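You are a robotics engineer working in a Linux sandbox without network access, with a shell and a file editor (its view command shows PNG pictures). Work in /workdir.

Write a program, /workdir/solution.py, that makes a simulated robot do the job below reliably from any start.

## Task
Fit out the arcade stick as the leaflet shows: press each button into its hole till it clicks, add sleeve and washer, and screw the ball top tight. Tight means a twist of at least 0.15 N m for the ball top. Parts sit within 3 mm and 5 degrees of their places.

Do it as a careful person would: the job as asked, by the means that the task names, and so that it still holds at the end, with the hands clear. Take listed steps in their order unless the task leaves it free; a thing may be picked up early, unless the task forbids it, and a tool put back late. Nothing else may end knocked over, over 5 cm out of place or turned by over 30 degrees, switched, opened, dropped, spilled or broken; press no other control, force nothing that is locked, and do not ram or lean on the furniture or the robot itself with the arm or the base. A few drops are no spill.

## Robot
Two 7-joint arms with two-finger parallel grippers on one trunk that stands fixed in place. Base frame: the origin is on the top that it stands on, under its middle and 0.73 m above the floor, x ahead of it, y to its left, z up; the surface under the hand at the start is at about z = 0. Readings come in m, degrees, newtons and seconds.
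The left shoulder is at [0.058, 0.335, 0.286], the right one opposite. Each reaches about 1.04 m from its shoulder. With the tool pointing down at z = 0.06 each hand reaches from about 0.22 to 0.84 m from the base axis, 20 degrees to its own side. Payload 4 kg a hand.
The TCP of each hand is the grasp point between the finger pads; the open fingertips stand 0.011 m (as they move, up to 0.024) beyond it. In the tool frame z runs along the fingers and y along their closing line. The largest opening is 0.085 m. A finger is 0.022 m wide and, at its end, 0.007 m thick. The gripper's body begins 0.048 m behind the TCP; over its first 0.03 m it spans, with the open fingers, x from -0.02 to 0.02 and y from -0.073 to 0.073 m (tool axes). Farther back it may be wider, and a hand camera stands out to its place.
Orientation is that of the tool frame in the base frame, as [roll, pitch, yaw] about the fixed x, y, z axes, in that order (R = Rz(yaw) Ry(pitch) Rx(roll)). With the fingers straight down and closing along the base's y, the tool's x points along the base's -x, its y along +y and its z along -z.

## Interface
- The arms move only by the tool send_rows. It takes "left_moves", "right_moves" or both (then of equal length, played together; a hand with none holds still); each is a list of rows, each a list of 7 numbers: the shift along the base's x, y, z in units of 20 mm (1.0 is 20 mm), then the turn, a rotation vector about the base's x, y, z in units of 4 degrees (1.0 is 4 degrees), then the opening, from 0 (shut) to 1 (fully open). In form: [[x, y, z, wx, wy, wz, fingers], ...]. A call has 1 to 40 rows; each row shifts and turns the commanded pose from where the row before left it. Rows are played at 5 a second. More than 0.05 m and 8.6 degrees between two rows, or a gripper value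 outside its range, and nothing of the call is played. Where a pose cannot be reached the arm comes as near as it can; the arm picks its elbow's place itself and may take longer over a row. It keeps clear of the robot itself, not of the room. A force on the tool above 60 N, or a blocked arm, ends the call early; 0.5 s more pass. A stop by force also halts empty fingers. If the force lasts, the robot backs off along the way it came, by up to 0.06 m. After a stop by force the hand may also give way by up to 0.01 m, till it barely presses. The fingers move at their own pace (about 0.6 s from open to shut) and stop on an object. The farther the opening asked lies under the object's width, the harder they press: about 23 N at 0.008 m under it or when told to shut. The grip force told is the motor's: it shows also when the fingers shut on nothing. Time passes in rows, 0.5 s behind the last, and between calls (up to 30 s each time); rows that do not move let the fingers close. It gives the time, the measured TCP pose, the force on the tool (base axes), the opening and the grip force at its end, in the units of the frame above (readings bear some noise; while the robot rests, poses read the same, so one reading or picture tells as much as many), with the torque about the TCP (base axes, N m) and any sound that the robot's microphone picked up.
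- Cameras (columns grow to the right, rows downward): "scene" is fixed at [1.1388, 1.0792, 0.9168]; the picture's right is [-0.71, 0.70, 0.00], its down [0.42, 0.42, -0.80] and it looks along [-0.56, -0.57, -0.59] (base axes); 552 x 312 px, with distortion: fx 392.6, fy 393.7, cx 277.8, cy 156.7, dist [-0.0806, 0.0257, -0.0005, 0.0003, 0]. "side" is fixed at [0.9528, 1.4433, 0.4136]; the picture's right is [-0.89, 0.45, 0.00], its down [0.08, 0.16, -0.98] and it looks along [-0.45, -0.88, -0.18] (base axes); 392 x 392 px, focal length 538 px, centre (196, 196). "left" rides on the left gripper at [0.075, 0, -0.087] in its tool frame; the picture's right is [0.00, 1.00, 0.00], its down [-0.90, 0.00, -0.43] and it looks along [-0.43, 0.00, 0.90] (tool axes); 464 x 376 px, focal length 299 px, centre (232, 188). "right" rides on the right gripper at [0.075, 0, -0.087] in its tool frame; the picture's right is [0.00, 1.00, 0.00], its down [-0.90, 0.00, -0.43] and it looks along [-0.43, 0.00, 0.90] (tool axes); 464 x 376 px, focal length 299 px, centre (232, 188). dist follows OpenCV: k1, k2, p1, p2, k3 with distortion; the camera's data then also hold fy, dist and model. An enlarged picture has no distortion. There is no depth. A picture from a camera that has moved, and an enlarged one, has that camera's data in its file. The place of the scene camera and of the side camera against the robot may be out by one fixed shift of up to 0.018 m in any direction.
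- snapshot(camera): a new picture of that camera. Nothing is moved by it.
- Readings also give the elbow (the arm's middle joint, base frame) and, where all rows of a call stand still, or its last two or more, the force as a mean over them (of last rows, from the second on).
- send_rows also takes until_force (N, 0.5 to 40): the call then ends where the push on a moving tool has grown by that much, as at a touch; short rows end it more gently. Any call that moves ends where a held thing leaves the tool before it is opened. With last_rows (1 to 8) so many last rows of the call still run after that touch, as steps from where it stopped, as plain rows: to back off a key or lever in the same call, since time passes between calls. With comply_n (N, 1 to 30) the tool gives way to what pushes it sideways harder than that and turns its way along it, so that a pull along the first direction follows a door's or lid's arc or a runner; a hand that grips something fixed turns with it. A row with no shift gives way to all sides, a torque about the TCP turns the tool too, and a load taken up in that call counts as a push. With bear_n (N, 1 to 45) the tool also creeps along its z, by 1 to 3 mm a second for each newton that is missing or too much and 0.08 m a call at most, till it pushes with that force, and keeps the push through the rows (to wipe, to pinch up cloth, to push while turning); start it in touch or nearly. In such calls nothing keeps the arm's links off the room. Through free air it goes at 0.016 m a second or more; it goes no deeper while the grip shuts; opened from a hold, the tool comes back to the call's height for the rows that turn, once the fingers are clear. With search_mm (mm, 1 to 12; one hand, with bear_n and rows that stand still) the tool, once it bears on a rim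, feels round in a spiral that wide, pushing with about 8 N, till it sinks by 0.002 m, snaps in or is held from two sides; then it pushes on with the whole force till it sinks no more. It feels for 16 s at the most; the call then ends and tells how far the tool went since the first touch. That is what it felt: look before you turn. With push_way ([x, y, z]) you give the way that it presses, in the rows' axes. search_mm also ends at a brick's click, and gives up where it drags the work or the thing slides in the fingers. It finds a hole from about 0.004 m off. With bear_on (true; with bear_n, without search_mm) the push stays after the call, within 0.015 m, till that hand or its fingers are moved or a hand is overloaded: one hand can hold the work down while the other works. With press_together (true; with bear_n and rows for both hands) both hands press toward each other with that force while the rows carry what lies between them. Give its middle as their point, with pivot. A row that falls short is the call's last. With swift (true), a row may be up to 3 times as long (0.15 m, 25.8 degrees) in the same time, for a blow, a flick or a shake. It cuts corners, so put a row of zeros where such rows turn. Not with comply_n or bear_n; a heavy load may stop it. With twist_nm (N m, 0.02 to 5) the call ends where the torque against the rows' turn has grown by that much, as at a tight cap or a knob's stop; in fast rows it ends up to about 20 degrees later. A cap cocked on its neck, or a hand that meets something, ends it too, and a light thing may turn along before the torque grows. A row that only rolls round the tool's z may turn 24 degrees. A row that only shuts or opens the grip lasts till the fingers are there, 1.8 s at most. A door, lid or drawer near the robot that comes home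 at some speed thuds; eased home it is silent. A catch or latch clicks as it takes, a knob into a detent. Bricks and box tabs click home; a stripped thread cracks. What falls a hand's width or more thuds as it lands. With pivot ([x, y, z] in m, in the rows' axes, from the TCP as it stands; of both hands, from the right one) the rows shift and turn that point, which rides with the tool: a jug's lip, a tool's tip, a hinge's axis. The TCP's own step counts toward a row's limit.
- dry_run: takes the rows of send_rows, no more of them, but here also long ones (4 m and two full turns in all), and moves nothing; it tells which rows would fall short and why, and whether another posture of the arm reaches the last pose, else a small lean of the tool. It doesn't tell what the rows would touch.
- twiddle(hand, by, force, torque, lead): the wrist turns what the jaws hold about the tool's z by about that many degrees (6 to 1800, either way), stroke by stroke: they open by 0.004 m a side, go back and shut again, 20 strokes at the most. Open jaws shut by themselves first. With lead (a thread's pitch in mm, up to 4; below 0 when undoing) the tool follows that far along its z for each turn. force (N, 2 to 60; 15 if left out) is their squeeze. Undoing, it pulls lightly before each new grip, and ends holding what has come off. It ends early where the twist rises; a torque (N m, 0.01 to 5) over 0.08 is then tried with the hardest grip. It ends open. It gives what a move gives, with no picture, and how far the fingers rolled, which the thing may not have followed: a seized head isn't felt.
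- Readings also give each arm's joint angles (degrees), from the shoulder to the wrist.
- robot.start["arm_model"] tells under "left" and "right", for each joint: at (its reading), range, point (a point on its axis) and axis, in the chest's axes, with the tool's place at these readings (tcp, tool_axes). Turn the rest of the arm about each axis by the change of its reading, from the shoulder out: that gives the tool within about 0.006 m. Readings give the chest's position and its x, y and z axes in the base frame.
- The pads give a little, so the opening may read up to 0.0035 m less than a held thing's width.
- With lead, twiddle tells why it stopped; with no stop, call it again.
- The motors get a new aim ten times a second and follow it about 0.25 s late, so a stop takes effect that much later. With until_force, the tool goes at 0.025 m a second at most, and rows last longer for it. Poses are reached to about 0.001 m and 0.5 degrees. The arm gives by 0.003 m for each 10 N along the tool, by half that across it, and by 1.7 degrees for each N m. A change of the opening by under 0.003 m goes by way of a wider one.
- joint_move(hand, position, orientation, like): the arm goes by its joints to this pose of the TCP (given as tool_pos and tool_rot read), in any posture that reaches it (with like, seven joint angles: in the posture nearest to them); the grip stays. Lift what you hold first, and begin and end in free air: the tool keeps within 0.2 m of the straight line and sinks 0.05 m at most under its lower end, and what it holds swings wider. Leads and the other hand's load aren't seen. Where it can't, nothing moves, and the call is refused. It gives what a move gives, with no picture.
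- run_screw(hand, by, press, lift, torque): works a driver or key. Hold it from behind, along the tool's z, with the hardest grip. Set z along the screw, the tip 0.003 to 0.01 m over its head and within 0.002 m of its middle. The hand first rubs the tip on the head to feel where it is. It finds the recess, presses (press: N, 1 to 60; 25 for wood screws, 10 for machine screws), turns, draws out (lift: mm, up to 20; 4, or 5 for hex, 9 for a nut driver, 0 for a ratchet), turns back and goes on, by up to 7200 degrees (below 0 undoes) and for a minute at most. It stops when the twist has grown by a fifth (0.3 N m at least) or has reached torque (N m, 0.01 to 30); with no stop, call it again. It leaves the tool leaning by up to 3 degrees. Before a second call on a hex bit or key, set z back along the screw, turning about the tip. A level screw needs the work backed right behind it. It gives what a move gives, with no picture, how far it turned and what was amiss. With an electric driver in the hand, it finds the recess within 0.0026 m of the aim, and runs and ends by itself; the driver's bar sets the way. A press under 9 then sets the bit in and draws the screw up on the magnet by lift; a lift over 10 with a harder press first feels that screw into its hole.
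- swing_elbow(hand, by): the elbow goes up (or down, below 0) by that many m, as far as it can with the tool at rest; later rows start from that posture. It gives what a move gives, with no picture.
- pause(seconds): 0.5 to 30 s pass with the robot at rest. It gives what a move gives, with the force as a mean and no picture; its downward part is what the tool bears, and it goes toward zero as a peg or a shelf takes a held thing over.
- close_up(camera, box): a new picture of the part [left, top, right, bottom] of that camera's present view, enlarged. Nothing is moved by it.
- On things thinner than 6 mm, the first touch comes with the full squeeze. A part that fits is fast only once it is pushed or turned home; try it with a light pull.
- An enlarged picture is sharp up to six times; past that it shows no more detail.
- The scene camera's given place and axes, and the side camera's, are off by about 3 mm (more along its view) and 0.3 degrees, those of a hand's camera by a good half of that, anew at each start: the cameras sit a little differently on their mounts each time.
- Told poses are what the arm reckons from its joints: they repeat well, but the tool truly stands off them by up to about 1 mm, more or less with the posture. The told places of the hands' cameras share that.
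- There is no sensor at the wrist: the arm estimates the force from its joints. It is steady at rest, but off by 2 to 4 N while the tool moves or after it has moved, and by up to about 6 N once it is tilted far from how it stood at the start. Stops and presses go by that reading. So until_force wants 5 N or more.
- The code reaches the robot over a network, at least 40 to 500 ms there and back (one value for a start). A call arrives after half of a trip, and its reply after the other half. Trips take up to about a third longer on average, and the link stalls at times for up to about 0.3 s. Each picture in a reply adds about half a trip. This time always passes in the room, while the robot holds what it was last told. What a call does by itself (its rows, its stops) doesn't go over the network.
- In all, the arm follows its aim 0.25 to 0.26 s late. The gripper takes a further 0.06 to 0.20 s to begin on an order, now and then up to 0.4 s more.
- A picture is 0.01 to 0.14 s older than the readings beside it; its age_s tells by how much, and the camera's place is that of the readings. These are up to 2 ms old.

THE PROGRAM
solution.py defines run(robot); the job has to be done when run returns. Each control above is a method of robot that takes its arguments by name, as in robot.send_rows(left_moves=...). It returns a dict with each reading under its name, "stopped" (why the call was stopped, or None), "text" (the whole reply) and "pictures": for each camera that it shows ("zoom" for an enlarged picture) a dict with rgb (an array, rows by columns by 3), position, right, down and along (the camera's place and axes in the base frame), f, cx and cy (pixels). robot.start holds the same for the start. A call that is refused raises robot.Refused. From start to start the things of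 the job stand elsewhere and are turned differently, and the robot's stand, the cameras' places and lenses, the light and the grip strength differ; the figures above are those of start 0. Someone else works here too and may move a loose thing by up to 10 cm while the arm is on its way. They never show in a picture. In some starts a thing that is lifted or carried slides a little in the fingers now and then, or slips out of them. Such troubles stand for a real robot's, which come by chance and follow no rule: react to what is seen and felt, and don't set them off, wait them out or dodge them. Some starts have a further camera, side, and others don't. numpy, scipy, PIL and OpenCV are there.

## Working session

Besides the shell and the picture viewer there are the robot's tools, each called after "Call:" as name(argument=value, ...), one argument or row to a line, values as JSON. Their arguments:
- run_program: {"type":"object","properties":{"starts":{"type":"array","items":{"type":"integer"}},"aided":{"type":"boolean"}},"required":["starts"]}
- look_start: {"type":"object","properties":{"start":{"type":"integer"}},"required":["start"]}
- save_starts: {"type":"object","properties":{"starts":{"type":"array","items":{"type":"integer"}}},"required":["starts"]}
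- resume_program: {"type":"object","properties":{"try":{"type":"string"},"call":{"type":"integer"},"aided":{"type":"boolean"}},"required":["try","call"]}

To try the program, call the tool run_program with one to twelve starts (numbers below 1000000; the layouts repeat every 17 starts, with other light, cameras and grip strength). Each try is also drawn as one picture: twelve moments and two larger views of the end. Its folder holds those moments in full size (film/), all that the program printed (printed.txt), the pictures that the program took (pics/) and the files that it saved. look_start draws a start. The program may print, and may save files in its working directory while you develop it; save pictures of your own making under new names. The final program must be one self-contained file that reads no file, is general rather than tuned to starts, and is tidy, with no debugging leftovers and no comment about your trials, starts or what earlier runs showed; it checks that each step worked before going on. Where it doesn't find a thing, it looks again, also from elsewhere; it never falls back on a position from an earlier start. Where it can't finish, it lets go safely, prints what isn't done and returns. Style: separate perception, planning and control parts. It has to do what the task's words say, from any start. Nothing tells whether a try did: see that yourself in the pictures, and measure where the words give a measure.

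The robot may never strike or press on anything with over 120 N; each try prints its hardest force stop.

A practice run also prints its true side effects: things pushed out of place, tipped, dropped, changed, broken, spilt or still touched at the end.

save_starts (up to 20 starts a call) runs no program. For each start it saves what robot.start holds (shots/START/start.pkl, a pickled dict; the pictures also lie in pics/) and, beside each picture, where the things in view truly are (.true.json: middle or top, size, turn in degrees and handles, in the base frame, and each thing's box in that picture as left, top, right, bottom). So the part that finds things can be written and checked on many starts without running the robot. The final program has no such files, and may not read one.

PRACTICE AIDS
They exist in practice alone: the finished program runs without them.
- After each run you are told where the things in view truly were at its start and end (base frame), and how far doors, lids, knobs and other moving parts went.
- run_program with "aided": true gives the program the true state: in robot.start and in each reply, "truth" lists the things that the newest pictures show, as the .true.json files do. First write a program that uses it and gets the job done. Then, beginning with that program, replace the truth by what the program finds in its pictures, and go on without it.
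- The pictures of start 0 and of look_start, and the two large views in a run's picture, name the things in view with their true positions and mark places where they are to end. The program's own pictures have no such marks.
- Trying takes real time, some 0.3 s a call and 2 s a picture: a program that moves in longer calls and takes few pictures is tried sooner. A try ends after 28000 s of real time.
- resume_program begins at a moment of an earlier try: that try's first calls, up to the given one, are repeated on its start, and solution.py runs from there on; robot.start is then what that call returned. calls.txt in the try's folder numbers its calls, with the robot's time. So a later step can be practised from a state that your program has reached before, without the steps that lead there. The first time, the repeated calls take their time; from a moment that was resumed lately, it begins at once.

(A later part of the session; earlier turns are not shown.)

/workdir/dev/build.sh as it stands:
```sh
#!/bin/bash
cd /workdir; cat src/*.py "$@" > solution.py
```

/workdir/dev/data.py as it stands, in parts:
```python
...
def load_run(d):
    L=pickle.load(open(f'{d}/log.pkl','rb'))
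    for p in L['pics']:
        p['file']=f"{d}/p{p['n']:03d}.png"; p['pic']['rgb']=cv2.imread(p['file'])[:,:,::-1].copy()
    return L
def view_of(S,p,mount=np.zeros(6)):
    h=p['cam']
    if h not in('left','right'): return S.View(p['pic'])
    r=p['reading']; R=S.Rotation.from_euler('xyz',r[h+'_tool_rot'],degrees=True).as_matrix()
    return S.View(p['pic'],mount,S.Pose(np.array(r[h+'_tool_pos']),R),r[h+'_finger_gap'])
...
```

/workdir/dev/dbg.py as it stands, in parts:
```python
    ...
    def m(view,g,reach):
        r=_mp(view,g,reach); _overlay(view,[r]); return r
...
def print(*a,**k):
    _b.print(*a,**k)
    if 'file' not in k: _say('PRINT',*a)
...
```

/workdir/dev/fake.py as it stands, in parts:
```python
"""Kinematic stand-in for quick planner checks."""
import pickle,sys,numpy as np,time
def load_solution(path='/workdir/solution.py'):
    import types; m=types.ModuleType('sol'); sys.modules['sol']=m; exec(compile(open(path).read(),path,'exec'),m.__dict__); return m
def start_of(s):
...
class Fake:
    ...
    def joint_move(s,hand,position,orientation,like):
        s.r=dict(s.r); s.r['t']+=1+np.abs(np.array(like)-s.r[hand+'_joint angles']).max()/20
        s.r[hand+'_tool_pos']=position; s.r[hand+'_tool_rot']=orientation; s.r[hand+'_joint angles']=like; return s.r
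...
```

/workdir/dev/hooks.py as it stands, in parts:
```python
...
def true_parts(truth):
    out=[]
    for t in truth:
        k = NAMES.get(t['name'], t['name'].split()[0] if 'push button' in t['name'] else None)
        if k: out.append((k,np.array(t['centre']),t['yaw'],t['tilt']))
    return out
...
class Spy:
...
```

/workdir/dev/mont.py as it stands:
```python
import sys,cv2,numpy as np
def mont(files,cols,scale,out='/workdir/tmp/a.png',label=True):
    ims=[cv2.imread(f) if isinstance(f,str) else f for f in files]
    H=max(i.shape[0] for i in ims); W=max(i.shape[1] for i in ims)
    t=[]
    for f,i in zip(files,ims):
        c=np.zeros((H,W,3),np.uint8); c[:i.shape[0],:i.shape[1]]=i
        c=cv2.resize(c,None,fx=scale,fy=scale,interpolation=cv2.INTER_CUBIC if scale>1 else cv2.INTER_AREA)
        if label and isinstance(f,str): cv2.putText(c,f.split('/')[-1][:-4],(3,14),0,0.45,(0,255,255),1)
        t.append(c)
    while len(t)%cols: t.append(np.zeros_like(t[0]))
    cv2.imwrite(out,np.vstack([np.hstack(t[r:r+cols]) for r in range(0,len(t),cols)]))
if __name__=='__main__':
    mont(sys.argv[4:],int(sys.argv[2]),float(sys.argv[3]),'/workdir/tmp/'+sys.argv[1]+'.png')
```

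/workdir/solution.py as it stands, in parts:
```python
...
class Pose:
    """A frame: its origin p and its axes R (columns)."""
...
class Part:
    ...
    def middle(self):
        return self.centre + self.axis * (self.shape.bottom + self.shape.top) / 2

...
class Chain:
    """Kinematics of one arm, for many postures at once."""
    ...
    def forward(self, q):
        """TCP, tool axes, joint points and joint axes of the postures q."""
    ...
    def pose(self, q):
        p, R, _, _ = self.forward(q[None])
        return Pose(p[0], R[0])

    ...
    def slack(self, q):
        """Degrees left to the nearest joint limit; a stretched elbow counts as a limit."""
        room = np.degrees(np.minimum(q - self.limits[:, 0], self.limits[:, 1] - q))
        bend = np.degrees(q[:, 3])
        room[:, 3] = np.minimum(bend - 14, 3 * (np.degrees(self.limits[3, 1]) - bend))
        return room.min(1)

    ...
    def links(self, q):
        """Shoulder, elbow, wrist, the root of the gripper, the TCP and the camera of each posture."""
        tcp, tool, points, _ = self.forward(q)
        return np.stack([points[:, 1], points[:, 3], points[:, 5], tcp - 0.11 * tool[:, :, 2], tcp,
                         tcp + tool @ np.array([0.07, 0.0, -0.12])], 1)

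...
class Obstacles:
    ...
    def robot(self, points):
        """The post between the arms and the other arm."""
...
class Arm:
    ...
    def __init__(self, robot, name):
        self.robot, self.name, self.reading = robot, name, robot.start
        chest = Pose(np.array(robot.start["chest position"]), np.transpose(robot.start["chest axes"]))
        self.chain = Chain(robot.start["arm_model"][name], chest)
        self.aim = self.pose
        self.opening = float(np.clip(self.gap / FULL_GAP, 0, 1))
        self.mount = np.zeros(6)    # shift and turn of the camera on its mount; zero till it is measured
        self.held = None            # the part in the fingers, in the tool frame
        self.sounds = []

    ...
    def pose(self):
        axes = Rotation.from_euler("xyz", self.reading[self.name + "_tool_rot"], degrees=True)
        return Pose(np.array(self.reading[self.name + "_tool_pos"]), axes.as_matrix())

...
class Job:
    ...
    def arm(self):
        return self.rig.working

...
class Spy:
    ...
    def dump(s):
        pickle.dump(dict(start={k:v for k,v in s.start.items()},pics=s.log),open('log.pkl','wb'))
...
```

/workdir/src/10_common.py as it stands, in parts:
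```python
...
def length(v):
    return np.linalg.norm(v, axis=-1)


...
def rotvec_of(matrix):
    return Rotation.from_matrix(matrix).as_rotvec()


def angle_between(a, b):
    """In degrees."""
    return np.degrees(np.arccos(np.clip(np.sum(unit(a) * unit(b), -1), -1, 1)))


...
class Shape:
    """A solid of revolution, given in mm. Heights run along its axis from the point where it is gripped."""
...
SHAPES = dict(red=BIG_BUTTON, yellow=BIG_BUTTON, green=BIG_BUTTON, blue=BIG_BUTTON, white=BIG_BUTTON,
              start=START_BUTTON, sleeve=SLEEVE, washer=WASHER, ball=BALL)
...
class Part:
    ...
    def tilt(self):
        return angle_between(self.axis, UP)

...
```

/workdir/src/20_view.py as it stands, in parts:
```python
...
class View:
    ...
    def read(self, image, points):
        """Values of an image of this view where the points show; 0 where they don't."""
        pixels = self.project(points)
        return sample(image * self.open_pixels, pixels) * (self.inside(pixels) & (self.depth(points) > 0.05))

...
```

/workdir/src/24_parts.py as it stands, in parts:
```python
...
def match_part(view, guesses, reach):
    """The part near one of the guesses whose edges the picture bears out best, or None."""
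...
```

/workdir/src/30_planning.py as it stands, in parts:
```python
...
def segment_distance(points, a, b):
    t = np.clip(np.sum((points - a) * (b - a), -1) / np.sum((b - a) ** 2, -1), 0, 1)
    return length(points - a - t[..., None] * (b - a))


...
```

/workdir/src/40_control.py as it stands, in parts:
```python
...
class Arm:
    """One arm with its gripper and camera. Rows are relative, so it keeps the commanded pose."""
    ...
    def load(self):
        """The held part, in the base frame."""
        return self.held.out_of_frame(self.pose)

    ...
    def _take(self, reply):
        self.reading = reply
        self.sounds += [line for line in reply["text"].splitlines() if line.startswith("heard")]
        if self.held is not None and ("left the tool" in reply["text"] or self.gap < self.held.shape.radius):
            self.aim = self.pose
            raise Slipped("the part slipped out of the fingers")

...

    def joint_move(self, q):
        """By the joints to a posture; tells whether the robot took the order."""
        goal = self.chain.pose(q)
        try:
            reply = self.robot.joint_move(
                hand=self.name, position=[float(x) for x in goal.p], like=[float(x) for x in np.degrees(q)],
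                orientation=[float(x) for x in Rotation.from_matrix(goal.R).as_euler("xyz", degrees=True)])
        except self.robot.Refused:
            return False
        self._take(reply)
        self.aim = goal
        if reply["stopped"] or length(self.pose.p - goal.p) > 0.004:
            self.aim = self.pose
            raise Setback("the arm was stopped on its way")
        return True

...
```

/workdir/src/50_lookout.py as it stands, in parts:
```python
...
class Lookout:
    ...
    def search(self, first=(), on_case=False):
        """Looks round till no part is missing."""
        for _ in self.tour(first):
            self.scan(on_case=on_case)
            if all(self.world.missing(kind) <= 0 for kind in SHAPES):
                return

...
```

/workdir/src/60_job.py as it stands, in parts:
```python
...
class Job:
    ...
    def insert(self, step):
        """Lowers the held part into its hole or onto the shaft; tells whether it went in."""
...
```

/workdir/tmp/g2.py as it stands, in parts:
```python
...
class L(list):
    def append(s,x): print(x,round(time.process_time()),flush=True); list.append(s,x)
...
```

View /workdir/tmp/a.png

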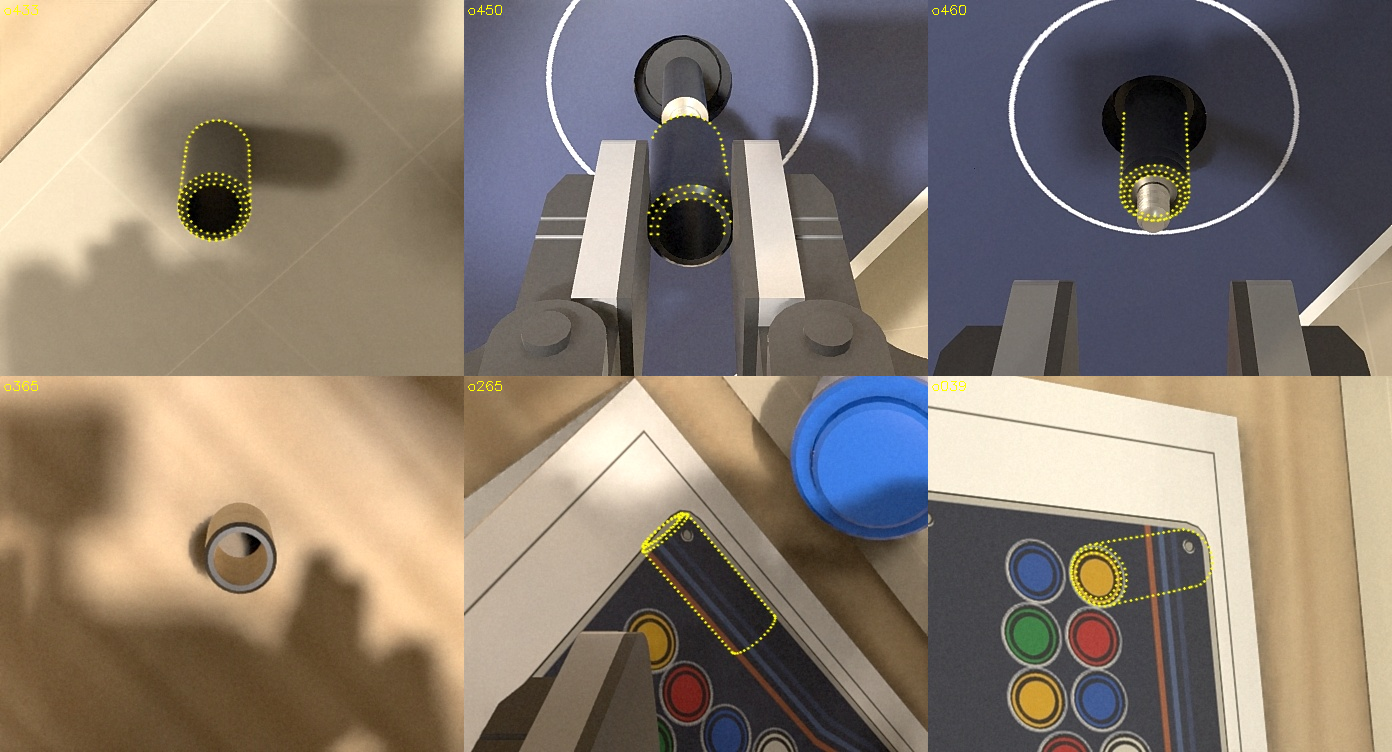

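```bash
cd /workdir && cat > tmp/s1.py <<'E'
import sys,re; sys.path.insert(0,'/workdir/dev')
from data import *
from fake import *
dev=load_solution(); S=dev
cases=[]
for d,ns in(('011_start14',(36,433,443,447,450,460,465,470,474,482)),('011_start8',(56,365))):
    L=load_run('/workdir/runs/'+d); m=re.search(r'mount \[(.*?)\] \[(.*?)\]',open(f'/workdir/runs/{d}/calls.log').read())
    mount=np.r_[np.array(m[1].split(),float)/1000,np.radians(np.array(m[2].split(),float))]; print(d,mount)
    for p in L['pics']:
        if p['n'] in ns:
            t=[t for t in S.true_parts(p['truth']) if t[0]=='sleeve'][0]; v=view_of(S,p,mount)
            if p['n'] in(460,465,470,474): v.hidden_below=0.058
            cases.append((p['n'],v,t[1]))
print([c[0] for c in cases])
for r,ri,ch in((6.4,4.75,.7),(6.6,4.9,.7),(6.6,4.75,.7),(6.6,5.0,.7),(6.75,5.0,.7),(6.75,5,1.0),(6.5,4.85,.7),(7,5.2,.8)):
    sh=S.Shape([(r,-25),(r,7-ch),(r-ch,7)],rims=[(ri,-25),(r,-25),(r,7-ch),(r-ch,7),(ri,7)],bite=6,lying_tilt=90,max_lean=50); S.SHAPES['sleeve']=sh
    o=[]
    for n,v,c in cases:
        g=S.Part('sleeve',c+[0,0,0.009],S.UP); b=S.match_part(v,[g],0.004)
        o.append('%5.1f/%.2f'%((b.middle-c)[2]*1000,b.score) if b else '   none   ')
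    print(r,ri,ch,*o)
E
dev/build.sh dev/hooks.py; python3 tmp/s1.py
```

```text
011_start14 [ 0.0007 -0.0002  0.0004 -0.0002 -0.0003  0.001 ]
011_start8 [-0.0009  0.0014  0.0061  0.001   0.0023 -0.0003]
[36, 433, 443, 447, 450, 460, 465, 470, 474, 482, 56, 365]
6.4 4.75 0.7   3.7/0.86   3.6/0.78   0.5/0.68   0.1/0.53   0.1/0.56   2.6/0.60   2.5/0.54   3.6/0.67    none      1.2/0.78   6.6/0.86   4.0/0.92
6.6 4.9 0.7  -3.9/0.83  -1.5/0.79   0.0/0.54  -0.1/0.51  -0.4/0.73  -0.8/0.59   0.1/0.55  -0.6/0.68  -0.6/0.58  -1.6/0.77  -2.1/0.86  -2.4/0.92
6.6 4.75 0.7  -2.1/0.84   0.3/0.76  -1.2/0.67   0.1/0.73   0.7/0.74  -0.5/0.57   0.5/0.56  -0.2/0.66  -0.2/0.56  -1.4/0.76  -1.4/0.94  -1.6/0.91
6.6 5.0 0.7  -4.3/0.79  -2.4/0.77   0.2/0.54  -0.1/0.54  -0.8/0.51  -1.3/0.58  -0.5/0.53  -1.0/0.66  -0.8/0.51  -2.0/0.77  -1.9/0.78  -2.7/0.88
6.75 5.0 0.7  -8.8/0.80  -4.7/0.78    none     -2.0/0.69  -1.6/0.71  -3.6/0.56  -2.3/0.53  -3.5/0.65  -3.4/0.55  -2.6/0.76  -9.3/0.84  -6.6/0.93
6.75 5 1.0  -5.4/0.76  -3.6/0.77    none       none      0.1/0.75  -2.5/0.62  -1.7/0.59  -1.7/0.65    none     -1.9/0.80  -6.3/0.64  -5.2/0.76
6.5 4.85 0.7  -0.2/0.85   0.7/0.78  -0.0/0.62  -1.0/0.56   1.1/0.71   1.0/0.60   1.4/0.55   1.4/0.67   1.0/0.57  -0.3/0.79   2.4/0.83   0.8/0.91
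7 5.2 0.8 -11.4/0.59 -10.5/0.78   0.6/0.51  -3.3/0.70    none     -7.0/0.54  -6.0/0.52  -7.6/0.64    none     -1.4/0.74  -2.7/0.51 -13.1/0.90
```

```bash
cd /workdir && dev/lg 011_start14 "attempt ('washer" 0 200 | grep -v "plan_pick" | cut -c1-260 | awk '/>> insert|>> leave|>> twist/{c=1} c' | head -90 | grep -v "^[0-9]* jm"
```

```text
 # >> insert ('washer', 0, 0.001)
526 rows l t 824.3 [0.6003, 0.3734, 0.118] [179.1, 0.0, -148.4] F [0.4, 1.0, -0.4] gap 0.0379
527 # held washer [ 0.7 -1.2 18.7] ax [ 0.001 0.019 -1. ] tilt 178.9 sc 0.73 -> washer [ 0.5 -0.8 18.1] ax [ 0. 0.017 -1. ] tilt 179.0 sc 0.73 | err [ 0.1 0.7 -0.1] true tilt 0
528 # case [518.2 378. 58.3] [ 0.06 0.09 175.76] moved [-0.1 0.1 0. ] share 0.99
529 rows l t 826.2 [0.6005, 0.3727, 0.1156] [179.1, 0.0, -148.4] F [0.0, 0.0, 0.8] gap 0.0379
530 rows l t 830.3 [0.6003, 0.3729, 0.0834] [178.7, -0.3, -148.4] F [0.2, -0.3, 0.4] gap 0.0379 {uf6.0}
 # inserted True height 7.0
 # >> leave_in_place ('washer', 0, 0.001)
531 rows l t 831.8 [0.6003, 0.3729, 0.0832] [178.7, -0.3, -148.4] F [0.3, 0.2, -0.4] gap 0.0428
532 rows l t 833.9 [0.5999, 0.3723, 0.1278] [178.8, -0.3, -148.4] F [0.0, -0.2, -0.1] gap 0.0428
 # >> look_at_place ('washer', 0, 0.001)
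534 rows l t 837.0 [0.5701, 0.3469, 0.1657] [179.8, 10.1, -139.9] F [0.1, -1.5, -0.1] gap 0.0428
536 # case [518.2 377.9 58.2] [ 0.01 0.09 175.8 ] moved [ 0. -0.2 -0.1] share 0.98
537 # place washer [599.7 372.6 58.8] ax [0.003 0.001 1. ] tilt 0.2 sc 0.76 offset [-0.3 0.7 -0.3] | err [ 0.7 0.6 -0.2] true tilt 0
 # >> attempt ('ball', 0, 0.043)
 # >> inspect_ball
539 rows l t 844.0 [0.2911, 0.2018, 0.1397] [179.9, 21.9, -120.0] F [0.8, -0.7, 0.1] gap 0.0428
540 # hole None
543 rows l t 853.1 [0.3154, 0.3401, 0.1393] [-179.9, 21.9, 100.0] F [0.4, -0.6, -1.6] gap 0.0428
544 # hole None
546 rows l t 857.9 [0.4034, 0.2663, 0.1397] [-179.8, 22.0, 0.2] F [0.1, -0.5, -0.7] gap 0.0428
547 # hole None
549 rows l t 861.6 [0.3861, 0.2181, 0.1401] [-179.9, 21.8, -39.9] F [0.5, 0.4, -0.2] gap 0.0428
550 # hole None
 # >> approach ('ball', 0, 0.043)
552 rows l t 865.8 [0.3282, 0.2661, 0.1311] [179.9, 0.1, 10.0] F [0.8, -1.0, 0.3] gap 0.0428
553 rows l t 867.5 [0.3282, 0.2661, 0.1311] [179.9, 0.1, 10.0] F [0.9, -0.5, 0.4] gap 0.0548
554 # identify ball [328. 266. 31.] -> ball [325.4 266.5 27. ] ax [-0. 0. 1.] tilt 0.0 sc 0.87 | err [3.4 0.5 4.5] true tilt 0
556 # identify white [313. 239. 20.] -> None
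557 # identify sleeve [348. 293. 20.] -> None
558 # identify washer [345. 278. 20.] -> None
560 rows l t 873.1 [0.3253, 0.2665, 0.131] [179.9, 0.1, 10.0] F [0.5, 0.5, 0.9] gap 0.0548
 # >> pick
561 rows l t 874.6 [0.3253, 0.2666, 0.131] [179.9, 0.1, 10.0] F [0.6, 0.1, 0.4] gap 0.0449
562 rows l t 879.0 [0.3252, 0.2666, 0.0448] [-180.0, 0.1, 10.0] F [0.5, -0.4, -0.1] gap 0.0449 {uf7.0}
563 rows l t 880.5 [0.3252, 0.2665, 0.0419] [-180.0, 0.1, 10.0] F [1.2, -0.4, 0.3] gap 0.0449 {uf6.0}
564 rows l t 882.2 [0.3253, 0.2665, 0.0419] [-180.0, 0.1, 10.0] F [1.0, -0.9, 0.1] gap 0.0336
565 rows l t 885.5 [0.3252, 0.2664, 0.1318] [179.9, 0.1, 10.0] F [0.1, 0.1, -0.1] gap 0.0336
566 # held ball [ 0. 0. 14.1] ax [ 0. 0. -1.] tilt 180.0 sc 0.00 -> ball [ 0.1 0.1 17.2] ax [ 0. 0. -1.] tilt 180.0 sc 0.96 | err [3.2 0.3 2.1] true tilt 1
 # >> carry ('ball', 0, 0.043)
567 rows l t 887.0 [0.3256, 0.2666, 0.1427] [-180.0, 0.1, 10.0] F [1.3, -0.9, -0.3] gap 0.0336
569 rows l t 891.5 [0.6001, 0.3719, 0.1649] [-179.9, 0.1, 55.7] F [-0.6, -2.2, -0.7] gap 0.0336
570 # held ball [ 0.1 0.1 17.2] ax [ 0. 0. -1.] tilt 180.0 sc 0.00 -> ball [-0.3 0.7 16.6] ax [ 0. 0. -1.] tilt 180.0 sc 0.88 | err [1.5 2.2 2.8] true tilt 1
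571 # case [518.3 378.3 58.9] [ 0.11 0.04 175.84] moved [0.1 0.4 0.7] share 0.99
 # >> insert ('ball', 0, 0.043)
572 rows l t 893.8 [0.5992, 0.3728, 0.1303] [-179.9, 0.1, 55.7] F [0.0, 0.8, 0.5] gap 0.0336
573 # held ball [-0.3 0.7 16.6] ax [ 0. 0. -1.] tilt 180.0 sc 0.00 -> ball [ 0. 0.8 15.7] ax [ 0. 0. -1.] tilt 180.0 sc 0.87 | err [1.9 2.3 4.1] true tilt 1
574 # case [518.5 378.6 59.2] [ 0.17 0.03 175.81] moved [0.2 0.3 0.3] share 0.99
575 rows l t 895.7 [0.6007, 0.3736, 0.1293] [-179.9, 0.1, 55.7] F [-0.7, -0.7, 0.4] gap 0.0336
576 rows l t 897.6 [0.6009, 0.3742, 0.1238] [-179.9, -0.4, 55.9] F [4.4, 0.5, -0.6] gap 0.0336 {uf6.0} stopped in row 6 (left hand): TOUCH
 # inserted True height 49.0
 # >> leave_in_place ('ball', 0, 0.043)
 # >> twist
577 twiddle l t 962.6 [0.5996, 0.3719, 0.1211] [179.3, -0.6, 165.7] F [-0.4, -0.5, -0.2] gap 0.0499 {'by': 1800} fingers rolled: 970.0 / strokes: 6
578 twiddle l t 1015.7 [0.5994, 0.3715, 0.1188] [-179.4, 0.5, -80.8] F [0.1, -0.2, -0.5] gap 0.0492 {'by': 1800} fingers rolled: 476.0 / strokes: 5 / stopped: the twist at the wrist rose to the torque asked for
579 twiddle l t 1027.6 [0.5993, 0.3717, 0.1188] [-179.3, 0.6, -81.5] F [0.0, -0.4, -0.4] gap 0.0499 {'by': 1800} fingers rolled: 0.0 / strokes: 2 / stopped: the twist at the wrist rose to the torque asked for
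580 rows l t 1028.9 [0.5993, 0.3717, 0.1187] [-179.3, 0.6, -81.5] F [0.1, -0.2, -0.6] gap 0.0492
581 rows l t 1031.0 [0.5996, 0.3712, 0.1636] [-179.3, 0.6, -81.5] F [0.4, -1.1, 0.0] gap 0.0492
 # >> screw ('ball', 0, 0.043)
 # >> look_at_place ('ball', 0, 0.043)
583 rows l t 1034.0 [0.6068, 0.3339, 0.2082] [179.9, 9.7, -80.0] F [0.3, -0.8, 0.2] gap 0.0492
585 # case [519.1 377.6 58.7] [ 0.04 0.05 175.71] moved [ 0.6 -1.1 -0.5] share 0.97
586 # place ball [601.4 368. 105.5] ax [0. 0.001 1. ] tilt 0.0 sc 0.88 offset [ 0.5 -3.4 3.9] | err [ 2.4 -3. 5. ] true tilt 0
587 rows l t 1036.7 [0.6068, 0.3344, 0.2079] [-180.0, 10.1, -79.9] F [1.2, -0.7, -0.1] gap 0.0451
589 rows l t 1039.3 [0.6005, 0.3715, 0.1617] [179.9, 0.2, -76.3] F [0.3, 0.1, 1.0] gap 0.0451
590 # case [518.7 377.5 58.4] [ -0.02 0.08 175.69] moved [-0.3 -0.1 -0.2] share 0.98
591 rows l t 1042.2 [0.6011, 0.3713, 0.1191] [-179.7, -0.1, -76.3] F [0.2, -0.4, 0.0] gap 0.0451 {uf7.0}
 # >> twist
592 twiddle l t 1053.8 [0.5996, 0.3715, 0.1194] [-179.8, 0.0, -80.1] F [-0.3, -0.6, -0.9] gap 0.0504 {'by': 1800} fingers rolled: 1.0 / strokes: 2 / stopped: the twist at the wrist rose to the torque asked for
593 rows l t 1055.7 [0.5996, 0.3715, 0.1193] [-179.8, 0.0, -80.1] F [-0.1, -0.4, -0.4] gap 0.0492
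594 rows l t 1057.8 [0.6008, 0.371, 0.1624] [-179.8, 0.0, -80.1] F [0.6, 0.1, 1.2] gap 0.0492
 # PRINT Step 12 (ball): the ball top had to be turned again; trying again.
 # >> attempt ('ball', 0, 0.043)
 # >> screw ('ball', 0, 0.043)
 # >> look_at_place ('ball', 0, 0.043)
596 rows l t 1060.4 [0.5935, 0.3327, 0.2073] [-179.9, 9.9, -100.0] F [0.9, 0.2, -0.3] gap 0.0492
598 # case [518.7 377.4 58.4] [ -0.01 0.12 175.7 ] moved [-0. -0.1 -0. ] share 0.98
599 # place ball [599.8 367.5 105.7] ax [-0. 0.001 1. ] tilt 0.1 sc 0.94 offset [-0.7 -3.9 4.2] | err [ 0.8 -3.5 5.2] true tilt 0
```

```bash
cd /workdir && grep -E "^(209|211) " runs/011_start5/calls.log | cut -c1-200; grep -h REFUSED runs/011_*/calls.log | wc -l; grep -l REFUSED runs/011_*/calls.log;  grep -E "^(21[7-9]|2[2-9][0-9]) " runs/011_start5/calls.log | sed 's/.*like.: //; s/, .orientation.*//' | cut -c1-150 | sort | uniq -c | sort -rn | head -30; tail -25 runs/011_start5/calls.log | grep -v REFUSED | cut -c1-220; sed -n 208,213p runs/011_start5/calls.txt | cut -c1-200; python3 - <<'E'
import sys; sys.path.insert(0,'dev')
from fake import *
print(start_of(5)['arm_model']['left']['range'])
E
```

```text
209 send_rows l t 303.2 [0.471, 0.2019, 0.1464] [180.0, -28.8, -15.4] F [1.5, -1.1, 1.0] gap 0.0325 q [-35, 49, -84, 131, -87, -55, 91]  
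211 joint_move l t 304.9 [0.5165, 0.2083, 0.2636] [-155.8, -43.0, -42.2] F [1.7, -1.7, -1.2] gap 0.0325 q [-44, 33, -91, 132, -78, -50, 101]  
84
runs/011_start5/calls.log
     13 [-99.77, -34.178, -118.499, 129.199, -18.146, -26.86, 129.635]
     13 [-99.044, -46.079, -122.126, 137.799, -17.311, -23.81, 140.143]
     13 [-94.558, -46.658, -123.786, 132.483, -35.577, -17.634, 154.328]
     13 [-77.396, -23.977, -111.853, 109.932, -11.485, 21.51, 76.785]
     13 [-105.43, -46.658, -122.722, 134.436, -10.114, -24.35, 136.778]
     13 [-102.684, -47.272, -123.968, 130.089, -20.088, -19.17, 143.957]
      1 298 joint_move l t 345.8 [0.328, 0.5602, 0.2603] [179.8, 0.2, 130.0] F [0.2, 0.2, 0.1] gap 0.0384 q [-92, 55, -108, 104, -128, -96, 30]  
      1 297 send_rows l t 341.0 [0.5165, 0.2083, 0.1381] [-155.6, -43.3, -42.3] F [0.7, -2.0, 0.5] gap 0.0384 q [-24, 54, -69, 142, -48, -70, 77]  
      1 296 send_rows l t 337.8 [0.5162, 0.2081, 0.0359] [-155.7, -43.4, -42.3] F [0.1, -3.0, 2.3] gap 0.0384 q [-18, 73, -55, 143, -29, -85, 72]  
      1 295 send_rows l t 336.4 [0.5163, 0.2083, 0.0354] [-155.6, -43.3, -42.3] F [0.6, -1.6, 3.6] gap 0.0325 q [-18, 73, -55, 143, -29, -85, 72] {'until_forc
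   # PRINT Step 4 (green): there is no free way for the arm; trying again.
   # >> attempt ('green', 4, 0.002)
   # >> carry ('green', 4, 0.002)
   # >> put_down ('green', 4, 0.002)
   # PRINT Step 4 (green): there is no free way for the arm; trying again.
   # >> withdraw
   # >> put_down ('green', 4, 0.002)
295 send_rows l t 336.4 [0.5163, 0.2083, 0.0354] [-155.6, -43.3, -42.3] F [0.6, -1.6, 3.6] gap 0.0325 q [-18, 73, -55, 143, -29, -85, 72] {'until_force': 5.0} stopped in row 38 (left hand): TOUCH
296 send_rows l t 337.8 [0.5162, 0.2081, 0.0359] [-155.7, -43.4, -42.3] F [0.1, -3.0, 2.3] gap 0.0384 q [-18, 73, -55, 143, -29, -85, 72]  
297 send_rows l t 341.0 [0.5165, 0.2083, 0.1381] [-155.6, -43.3, -42.3] F [0.7, -2.0, 0.5] gap 0.0384 q [-24, 54, -69, 142, -48, -70, 77]  
298 joint_move l t 345.8 [0.328, 0.5602, 0.2603] [179.8, 0.2, 130.0] F [0.2, 0.2, 0.1] gap 0.0384 q [-92, 55, -108, 104, -128, -96, 30]  
   # PRINT Not done: green, blue, white, blue, red, yellow, sleeve, washer, ball
208 301.2 s close_up
209 303.2 s send_rows
210 304.9 s joint_move
211 336.4 s send_rows
212 337.8 s send_rows
213 341.0 s send_rows
[[-175.0, 175.0], [-126.0, 126.0], [-175.0, 175.0], [2.0, 145.0], [-175.0, 175.0], [-117.0, 117.0], [-175.0, 175.0]]
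```

```bash
cd /workdir && cat > dev/e6.py <<'E'
def run(robot):
    print(robot.start['left_joint angles'],robot.start['right_joint angles'])
    import pickle
    chain=pickle.loads(CHAIN)
    def jm(q,like=True):
        g=chain.pose(np.radians(q)); kw=dict(like=[float(x) for x in q]) if like else {}
        try:
            r=robot.joint_move(hand='left',position=g.p.tolist(),orientation=Rotation.from_matrix(g.R).as_euler('xyz',degrees=True).tolist(),**kw)
            print('ok ',np.round(q),g.p.round(3),'->',np.round(r['left_joint angles']),r['stopped']); return np.array(r['left_joint angles'])
        except robot.Refused as e: print('REF',np.round(q),g.p.round(3),like,e)
    q0=np.array(robot.start['left_joint angles']); q1=np.array([-99.77, -34.178, -118.499, 129.199, -18.146, -26.86, 129.635])
    q2=np.array([-77.396, -23.977, -111.853, 109.932, -11.485, 21.51, 76.785])
    for goal in (q1,q2):
        print('goal',goal); jm(goal)
        for t in np.linspace(0,1,7)[1:]: jm(q0+t*(goal-q0))
        jm(q0)
E
python3 - <<'E'
import sys,pickle; sys.path.insert(0,'/workdir/dev')
from fake import *
d=start_of(5)
s=open('/workdir/dev/e6.py').read().replace("    import pickle\n    chain=pickle.loads(CHAIN)\n","    chain=Chain(%r,Pose(np.array(%r),np.transpose(%r)))\n"%(d['arm_model']['left'],d['chest position'],d['chest axes']))
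open('/workdir/tmp/e6.py','w').write(s)
E
dev/build.sh tmp/e6.py; python3 -c "exec(open('solution.py').read())"; tail -20 solution.py | cut -c1-100 | head -5
```

```text
        print("Not done: " + ", ".join(undone) if undone else "The arcade stick is fitted out.")


def run(robot):
    Job(robot).run()
```

Call:
resume_program(
  try="011_start5",
  call=210,
)

```text
start 5: the program ran to its end; ended at 323 s after 16 calls; force stops 0; side effects: stick button3 is still touched; picture: runs/012_start5/film.png
truly, at the start (base frame, m): arcade stick case middle [0.54, 0.379, 0.05], turned 1.0 degrees; shaft sleeve middle [0.395, -0.023, 0.022], turned 127.0 degrees; dust washer middle [0.457, 0.111, 0.016], turned -135.0 degrees; small start button middle [0.44, 0.038, 0.022], turned 130.0 degrees; red push button middle [0.253, 0.156, 0.022], turned 32.0 degrees; yellow push button middle [0.324, 0.136, 0.022], turned 104.0 degrees; green push button middle [0.362, 0.212, 0.022], turned -39.0 degrees; blue push button middle [0.285, 0.081, 0.022], turned -79.0 degrees; white push button middle [0.204, 0.245, 0.016], turned 44.0 degrees; blue push button middle [0.144, 0.191, 0.016], turned 39.0 degrees; red push button middle [0.276, 0.252, 0.022], turned 134.0 degrees; yellow push button middle [0.338, -0.096, 0.022], turned 135.0 degrees; ball top middle [0.24, 0.016, 0.023], turned -130.0 degrees; orange t-shirt middle [0.19, -0.143, 0.032], its own corners (two of the hem, then the upper outer ends) [[0.137, -0.202, 0.001], [0.182, -0.145, 0.001], [0.294, -0.178, 0.001], [0.097, -0.128, 0.001]], the middle of its top edge [0.265, -0.1, 0.005], 20% lying open; project mat middle [0.484, 0.251, 0.008], turned -135.0 degrees
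truly, at the end (base frame, m): arcade stick case middle [0.54, 0.379, 0.05], turned 1.0 degrees; shaft sleeve middle [0.395, -0.023, 0.022], turned 127.0 degrees; dust washer middle [0.457, 0.111, 0.016], turned -135.0 degrees; small start button middle [0.505, 0.449, 0.048], turned 137.0 degrees; red push button middle [0.253, 0.156, 0.022], turned 32.0 degrees; yellow push button middle [0.574, 0.408, 0.05], turned 174.0 degrees; green push button middle [0.471, -0.032, 0.275], turned -167.0 degrees; blue push button middle [0.285, 0.081, 0.022], turned -79.0 degrees; white push button middle [0.204, 0.245, 0.016], turned 44.0 degrees; blue push button middle [0.144, 0.191, 0.016], turned 39.0 degrees; red push button middle [0.538, 0.393, 0.05], turned 158.0 degrees; yellow push button middle [0.338, -0.096, 0.022], turned 135.0 degrees; ball top middle [0.24, 0.016, 0.023], turned -130.0 degrees; arcade stick leaflet middle [0.656, 0.037, 0.133], turned -135.0 degrees; orange t-shirt middle [0.19, -0.143, 0.032], its own corners (two of the hem, then the upper outer ends) [[0.137, -0.202, 0.001], [0.182, -0.145, 0.001], [0.294, -0.178, 0.001], [0.097, -0.128, 0.001]], the middle of its top edge [0.265, -0.1, 0.005], 20% lying open; project mat middle [0.484, 0.251, 0.008], turned -135.0 degrees
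[-44.4, 33.4, -90.6, 132.2, -77.4, -49.8, 100.8] [-23.5, -12.8, -16.4, 137.3, -15.0, 27.2, -161.8]
goal [ -99.77   -34.178 -118.499  129.199  -18.146  -26.86   129.635]
REF [-100.  -34. -118.  129.  -18.  -27.  130.] [0.579 0.139 0.28 ] True it found no way there; nothing moved
ok  [-54.  22. -95. 132. -68. -46. 106.] [0.54  0.212 0.352] -> [-54.  22. -95. 132. -68. -46. 106.] None
ok  [ -63.   11. -100.  131.  -58.  -42.  110.] [0.545 0.198 0.415] -> [ -64.    9. -100.  131.  -57.  -41.  109.] None
ok  [ -72.   -0. -105.  131.  -48.  -38.  115.] [0.545 0.17  0.441] -> [ -68.   -0. -101.  131.  -48.  -38.  115.] None
ok  [ -81.  -12. -109.  130.  -38.  -35.  120.] [0.552 0.14  0.425] -> [ -77.  -14. -103.  130.  -34.  -32.  115.] None
ok  [ -91.  -23. -114.  130.  -28.  -31.  125.] [0.565 0.125 0.368] -> [ -88.  -25. -108.  130.  -22.  -29.  117.] None
ok  [-100.  -34. -118.  129.  -18.  -27.  130.] [0.579 0.139 0.28 ] -> [ -98.  -36. -115.  129.  -13.  -26.  124.] None
REF [-44.  33. -91. 132. -77. -50. 101.] [0.517 0.208 0.263] True it found no way there; nothing moved
goal [ -77.396  -23.977 -111.853  109.932  -11.485   21.51    76.785]
ok  [ -77.  -24. -112.  110.  -11.   22.   77.] [ 0.459 -0.021  0.294] -> [ -77.  -24. -111.  110.  -12.   22.   77.] None
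REF [-50.  24. -94. 128. -66. -38.  97.] [0.539 0.148 0.356] True it found no way there; nothing moved
REF [-55.  14. -98. 125. -55. -26.  93.] [0.53  0.082 0.421] True it found no way there; nothing moved
REF [ -61.    5. -101.  121.  -44.  -14.   89.] [0.504 0.018 0.441] True it found no way there; nothing moved
ok  [ -66.   -5. -105.  117.  -33.   -2.   85.] [ 0.479 -0.028  0.416] -> [ -66.   -5. -105.  117.  -27.   -2.   78.] None
ok  [ -72.  -14. -108.  114.  -22.   10.   81.] [ 0.463 -0.043  0.36 ] -> [ -72.  -15. -108.  114.  -23.   10.   81.] None
ok  [ -77.  -24. -112.  110.  -11.   22.   77.] [ 0.459 -0.021  0.294] -> [ -78.  -24. -112.  110.  -11.   22.   76.] None
REF [-44.  33. -91. 132. -77. -50. 101.] [0.517 0.208 0.263] True it found no way there; nothing moved
```

```bash
cd /workdir && python3 - <<'E'
s=open('/workdir/tmp/e6.py').read()
a=s.index("    for goal in (q1,q2):")
s=s[:a]+'''    rng=np.random.default_rng(1); cur=q0; log=[]
    for k in range(150):
        goal=(q1,q2)[k//75]
        for _ in range(200):
            q=q0+rng.uniform(0,1.1)*(goal-q0)+rng.normal(0,6,7); path=np.radians(np.linspace(cur,q,30)); p=chain.forward(path)[0]
            if p[:,2].min()>0.24 and p[:,0].max()<0.6 and chain.slack(path).min()>4 and chain.links(path)[:,1,0].max()<0.3: break
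        g=chain.pose(np.radians(q))
        try:
            r=robot.joint_move(hand='left',position=g.p.tolist(),orientation=Rotation.from_matrix(g.R).as_euler('xyz',degrees=True).tolist(),like=q.tolist())
            new=np.array(r['left_joint angles']); log.append((cur,q,new,r['t'])); cur=new
        except robot.Refused as e: log.append((cur,q,None,0))
    import pickle; pickle.dump(log,open('jm.pkl','wb'))
'''
open('/workdir/tmp/e7.py','w').write(s)
E
dev/build.sh tmp/e7.py; python3 -c "exec(open('solution.py').read())"
```

```text
(no output)
```

Call:
resume_program(
  try="011_start5",
  call=210,
)

```text
start 5: the program ran to its end; ended at 611 s after 150 calls; force stops 0; side effects: stick button3 is still touched; picture: runs/013_start5/film.png
truly, at the start (base frame, m): arcade stick case middle [0.54, 0.379, 0.05], turned 1.0 degrees; shaft sleeve middle [0.395, -0.023, 0.022], turned 127.0 degrees; dust washer middle [0.457, 0.111, 0.016], turned -135.0 degrees; small start button middle [0.44, 0.038, 0.022], turned 130.0 degrees; red push button middle [0.253, 0.156, 0.022], turned 32.0 degrees; yellow push button middle [0.324, 0.136, 0.022], turned 104.0 degrees; green push button middle [0.362, 0.212, 0.022], turned -39.0 degrees; blue push button middle [0.285, 0.081, 0.022], turned -79.0 degrees; white push button middle [0.204, 0.245, 0.016], turned 44.0 degrees; blue push button middle [0.144, 0.191, 0.016], turned 39.0 degrees; red push button middle [0.276, 0.252, 0.022], turned 134.0 degrees; yellow push button middle [0.338, -0.096, 0.022], turned 135.0 degrees; ball top middle [0.24, 0.016, 0.023], turned -130.0 degrees; orange t-shirt middle [0.19, -0.143, 0.032], its own corners (two of the hem, then the upper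 outer ends) [[0.137, -0.202, 0.001], [0.182, -0.145, 0.001], [0.294, -0.178, 0.001], [0.097, -0.128, 0.001]], the middle of its top edge [0.265, -0.1, 0.005], 20% lying open; project mat middle [0.484, 0.251, 0.008], turned -135.0 degrees
truly, at the end (base frame, m): arcade stick case middle [0.54, 0.379, 0.05], turned 1.0 degrees; shaft sleeve middle [0.395, -0.023, 0.022], turned 127.0 degrees; dust washer middle [0.457, 0.111, 0.016], turned -135.0 degrees; small start button middle [0.505, 0.449, 0.048], turned 137.0 degrees; red push button middle [0.253, 0.156, 0.022], turned 32.0 degrees; yellow push button middle [0.574, 0.408, 0.05], turned 174.0 degrees; green push button middle [0.474, -0.036, 0.433], turned -166.0 degrees; blue push button middle [0.285, 0.081, 0.022], turned -79.0 degrees; white push button middle [0.204, 0.245, 0.016], turned 44.0 degrees; blue push button middle [0.144, 0.191, 0.016], turned 39.0 degrees; red push button middle [0.538, 0.393, 0.05], turned 158.0 degrees; yellow push button middle [0.338, -0.096, 0.022], turned 135.0 degrees; ball top middle [0.24, 0.016, 0.023], turned -130.0 degrees; orange t-shirt middle [0.19, -0.143, 0.032], its own corners (two of the hem, then the upper outer ends) [[0.137, -0.202, 0.001], [0.182, -0.145, 0.001], [0.294, -0.178, 0.001], [0.097, -0.128, 0.001]], the middle of its top edge [0.265, -0.1, 0.005], 20% lying open; arcade stick leaflet middle [0.656, 0.037, 0.133], turned -135.0 degrees
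[-44.4, 33.4, -90.6, 132.2, -77.4, -49.8, 100.8] [-23.5, -12.8, -16.4, 137.3, -15.0, 27.2, -161.8]
```

```bash
cd /workdir && cat > tmp/j1.py <<'E'
import sys; sys.path.insert(0,'/workdir/dev')
from fake import *
np.set_printoptions(precision=3,suppress=True,linewidth=200)
S=load_solution(); d=start_of(5); ch=S.Chain(d['arm_model']['left'],S.Pose(np.array(d['chest position']),np.transpose(d['chest axes'])))
L=pickle.load(open('runs/013_start5/jm.pkl','rb')); rows=[]
for a,b,n,t in L:
    path=np.radians(np.linspace(a,b,40)); p,R,_,_=ch.forward(path)
    dev=S.segment_distance(p,p[0],p[-1]).max(); tilt=S.angle_between(R[:,:,2],-S.UP)
    rot=np.degrees(S.length(S.rotvec_of(R@R[0].T)))
    rows.append((n is not None,dev,S.length(p[-1]-p[0]),p[:,2].max()-max(p[0,2],p[-1,2]),tilt[0],tilt[-1],tilt.max()-max(tilt[0],tilt[-1]),rot[-1],rot.max(),a[1],b[1],a[5],b[5],np.abs(a-b).max(),0 if n is None else np.abs(n-b).max()))
rows=np.array(rows); print('ok dev len rise t0 t1 over rot rotmax j2a j2b j6a j6b dq off'); print(rows[rows[:,0]==0].round(2)); print(rows[rows[:,0]==1].max(0)); ok=rows[rows[:,0]==1]; print(ok[np.argsort(-ok[:,1])][:8].round(2)); print(np.percentile(ok[:,-1],[50,90,99]))
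E
python3 tmp/j1.py
```

```text
ok dev len rise t0 t1 over rot rotmax j2a j2b j6a j6b dq off
[[  0.     0.06   0.18   0.02  73.39  75.69   7.93  80.1   80.1  -40.1    3.5  -33.1  -39.79  43.6    0.  ]
 [  0.     0.03   0.13   0.    77.67  69.14   1.64  65.72  65.72   7.   -26.33 -42.   -24.99  33.33   0.  ]
 [  0.     0.04   0.18   0.    77.67  62.74   0.48  70.99  70.99   7.   -21.94 -42.   -20.46  28.94   0.  ]
 [  0.     0.08   0.15   0.06  64.62  84.45   2.05  72.58  72.58  22.1  -19.63 -52.6  -39.17  41.73   0.  ]
 [  0.     0.06   0.13   0.04  55.56  71.13   1.31  62.57  62.57  11.1  -26.32 -31.7  -26.88  40.65   0.  ]
 [  0.     0.04   0.15   0.    72.99  68.17   2.67  72.77  72.77   6.5  -31.52 -36.6  -29.14  38.02   0.  ]
 [  0.     0.01   0.12   0.    58.95  75.13   0.    63.08  63.08  22.1  -11.69 -45.6  -37.13  33.79   0.  ]
 [  0.     0.07   0.31   0.03  64.92  50.87  10.14  65.6   65.6  -11.2   25.23   7.4  -43.4   65.3    0.  ]
 [  0.     0.05   0.2    0.    44.73  76.75   0.    58.55  58.55 -22.7    6.75  21.9  -20.48  42.38   0.  ]
 [  0.     0.15   0.37   0.11  44.73  67.89   9.9   88.88  88.88 -22.7   20.25  21.9  -52.22  74.12   0.  ]
 [  0.     0.07   0.25   0.06  58.53  61.21   8.7   64.9   64.9  -16.4   20.08   3.6  -34.6   38.2    0.  ]
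 [  0.     0.09   0.26   0.07  43.88  60.66   4.66  63.19  63.19 -17.7   20.57  16.   -27.78  43.78   0.  ]
 [  0.     0.13   0.49   0.09  43.88  60.77   7.89  77.1   77.1  -17.7   22.58  16.   -42.43  58.43   0.  ]
 [  0.     0.04   0.17   0.03  65.92  54.69   1.24  57.37  57.37  14.2  -17.86 -10.6   14.04  45.37   0.  ]
 [  0.     0.03   0.14   0.01  65.92  53.47   0.64  63.85  63.85  14.2  -19.57 -10.6    6.66  41.16   0.  ]
 [  0.     0.04   0.13   0.03  70.68  67.03   3.98  20.11  20.11  26.9   -9.66 -35.2   -3.08  36.56   0.  ]
 [  0.     0.04   0.06   0.01  51.14  64.06   0.39  69.98  69.98 -19.5    8.79  15.2  -14.88  53.02   0.  ]
 [  0.     0.1    0.29   0.03  80.99  59.62   2.89  53.59  53.59  14.7  -28.19 -32.    12.    44.     0.  ]
 [  0.     0.1    0.27   0.01  80.99  44.68   1.26  75.05  75.05  14.7  -23.99 -32.    18.6   54.19   0.  ]
 [  0.     0.05   0.26   0.    80.99  51.29   0.    46.12  46.12  14.7   -9.89 -32.     4.52  36.52   0.  ]
 [  0.     0.07   0.3    0.    80.99  52.93   0.63  51.77  51.77  14.7   -8.52 -32.     5.02  37.02   0.  ]
 [  0.     0.06   0.3    0.03  51.78  58.37   4.76  73.2   73.2   16.1  -19.09 -22.1    3.35  48.13   0.  ]
 [  0.     0.05   0.27   0.    40.7   74.81   0.    46.45  46.45 -18.     8.58  17.7  -16.05  33.75   0.  ]
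 [  0.     0.09   0.18   0.03  37.05  72.32   0.87  40.43  40.43 -16.5   12.84  23.5  -37.45  60.95   0.  ]
 [  0.     0.04   0.21   0.    74.44  47.93   0.    46.1   46.1    2.3  -22.58  -4.1   18.99  26.93   0.  ]
 [  0.     0.07   0.33   0.05  64.38  57.68   6.26  73.42  73.42  16.3  -15.54 -40.8    5.21  46.01   0.  ]
 [  0.     0.09   0.3    0.08  51.82  45.68  11.31  82.21  82.21  15.2  -20.4  -29.4   17.87  62.97   0.  ]
 [  0.     0.07   0.16   0.01  71.32  45.68   0.03  72.08  72.08  14.4  -30.4  -24.1   28.44  52.54   0.  ]
 [  0.     0.05   0.23   0.01  71.32  41.63   0.    55.48  55.48  14.4   -6.9  -24.1   23.14  47.24   0.  ]
 [  0.     0.07   0.31   0.04  57.5   58.95   9.2   65.83  65.83  16.1   -1.03 -32.4    5.67  53.09   0.  ]
 [  0.     0.05   0.34   0.    65.19  49.54   0.78  41.78  41.78  -3.6   19.98  -0.9  -30.25  31.89   0.  ]
 [  0.     0.06   0.24   0.04  67.46  62.69   6.38  65.94  65.94  -8.6   19.33 -16.6  -50.54  44.9    0.  ]
 [  0.     0.04   0.15   0.03  68.5   60.03   2.22  48.49  48.49  18.5   -4.57 -34.9   -1.71  33.19   0.  ]
 [  0.     0.09   0.22   0.03  68.5   40.16   1.83  43.14  43.14  18.5  -21.1  -34.9   16.02  50.92   0.  ]
 [  0.     0.02   0.13   0.    70.9   53.37   0.    33.78  33.78  10.5  -14.78 -19.4   15.97  35.37   0.  ]]
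[ 1.     0.067  0.347  0.044 96.834 96.905  7.661 97.725 97.725 35.1   38.857 29.2   29.022 62.274 10.843]
[[  1.     0.07   0.28   0.    81.9   42.7    0.    43.28  43.28   1.4  -20.74 -43.6   18.67  62.27   1.93]
 [  1.     0.06   0.2    0.01  48.26  77.77   0.02  80.44  80.44  33.4   -2.66 -49.8  -40.11  36.06   8.53]
 [  1.     0.05   0.15   0.02  73.39  75.19   7.66  75.52  75.52 -40.1    5.36 -33.1  -47.45  45.46   1.79]
 [  1.     0.05   0.26   0.04  70.68  65.1    3.87  39.15  39.15  26.9   -2.54 -35.2   -8.42  29.44   0.79]
 [  1.     0.05   0.19   0.04  85.37  77.48   2.73  77.65  77.65 -25.9    7.96 -35.2  -42.93  33.86   1.7 ]
 [  1.     0.05   0.15   0.02  83.95  63.84   0.18  81.88  81.88 -18.4   21.39 -34.3  -42.55  39.84   2.05]
 [  1.     0.05   0.24   0.04  69.51  81.27   0.96  97.72  97.72   6.5  -37.01 -38.1  -35.66  43.51   1.62]
 [  1.     0.04   0.13   0.02  59.72  77.8    0.08  75.12  75.12  15.4  -20.46 -34.1  -29.2   35.86   1.69]]
[3.244 6.309 8.897]
```

```bash
cd /workdir && python3 - <<'E'
p='src/40_control.py'; s=open(p).read()
a=s.index("    def joint_move"); b=s.index("        self._take(reply)\n        self.aim = goal")
s=s[:a]+'''    def joint_move(self, q, splits=3):
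        """By the joints to a posture; tells whether the robot took the order.

        A refused move is split where the upper arm passes the vertical, or else in the middle.
        """
        goal, now = self.chain.pose(q), self.q
        try:
            reply = self.robot.joint_move(
                hand=self.name, position=[float(x) for x in goal.p], like=[float(x) for x in np.degrees(q)],
                orientation=[float(x) for x in Rotation.from_matrix(goal.R).as_euler("xyz", degrees=True)])
        except self.robot.Refused:
            share = now[1] / (now[1] - q[1]) if now[1] * q[1] < -0.002 else 0.5
            return splits > 0 and all(self.joint_move(x, splits - 1) for x in (now + share * (q - now), q))
'''+s[b:]
open(p,'w').write(s)
s=open('/workdir/tmp/e7.py').read()
a=s.index("        g=chain.pose(np.radians(q))\n        try:\n            r=robot.joint_move(hand='left',position=g.p.tolist(),orientation=Rotation.from_matrix(g.R).as_euler('xyz',degrees=True).tolist(),like=q")
s=s[:a]+'''        n=spy.n; ok=arm.joint_move(np.radians(q)); cur=np.degrees(arm.q); log.append((spy.n-n)*(1 if ok else -1))
    print(log)
'''
s=s.replace("    rng=np.random","    spy=Spy(robot); arm=Arm.__new__(Arm); arm.robot,arm.name,arm.reading,arm.chain,arm.held,arm.sounds=spy,'left',robot.start,chain,None,[]\n    rng=np.random").replace("range(150)","range(100)").replace("k//75","k//50")
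open('/workdir/tmp/e8.py','w').write(s)
E
dev/build.sh dev/hooks.py tmp/e8.py; python3 -c "exec(open('solution.py').read())"
```

```text
(no output)
```

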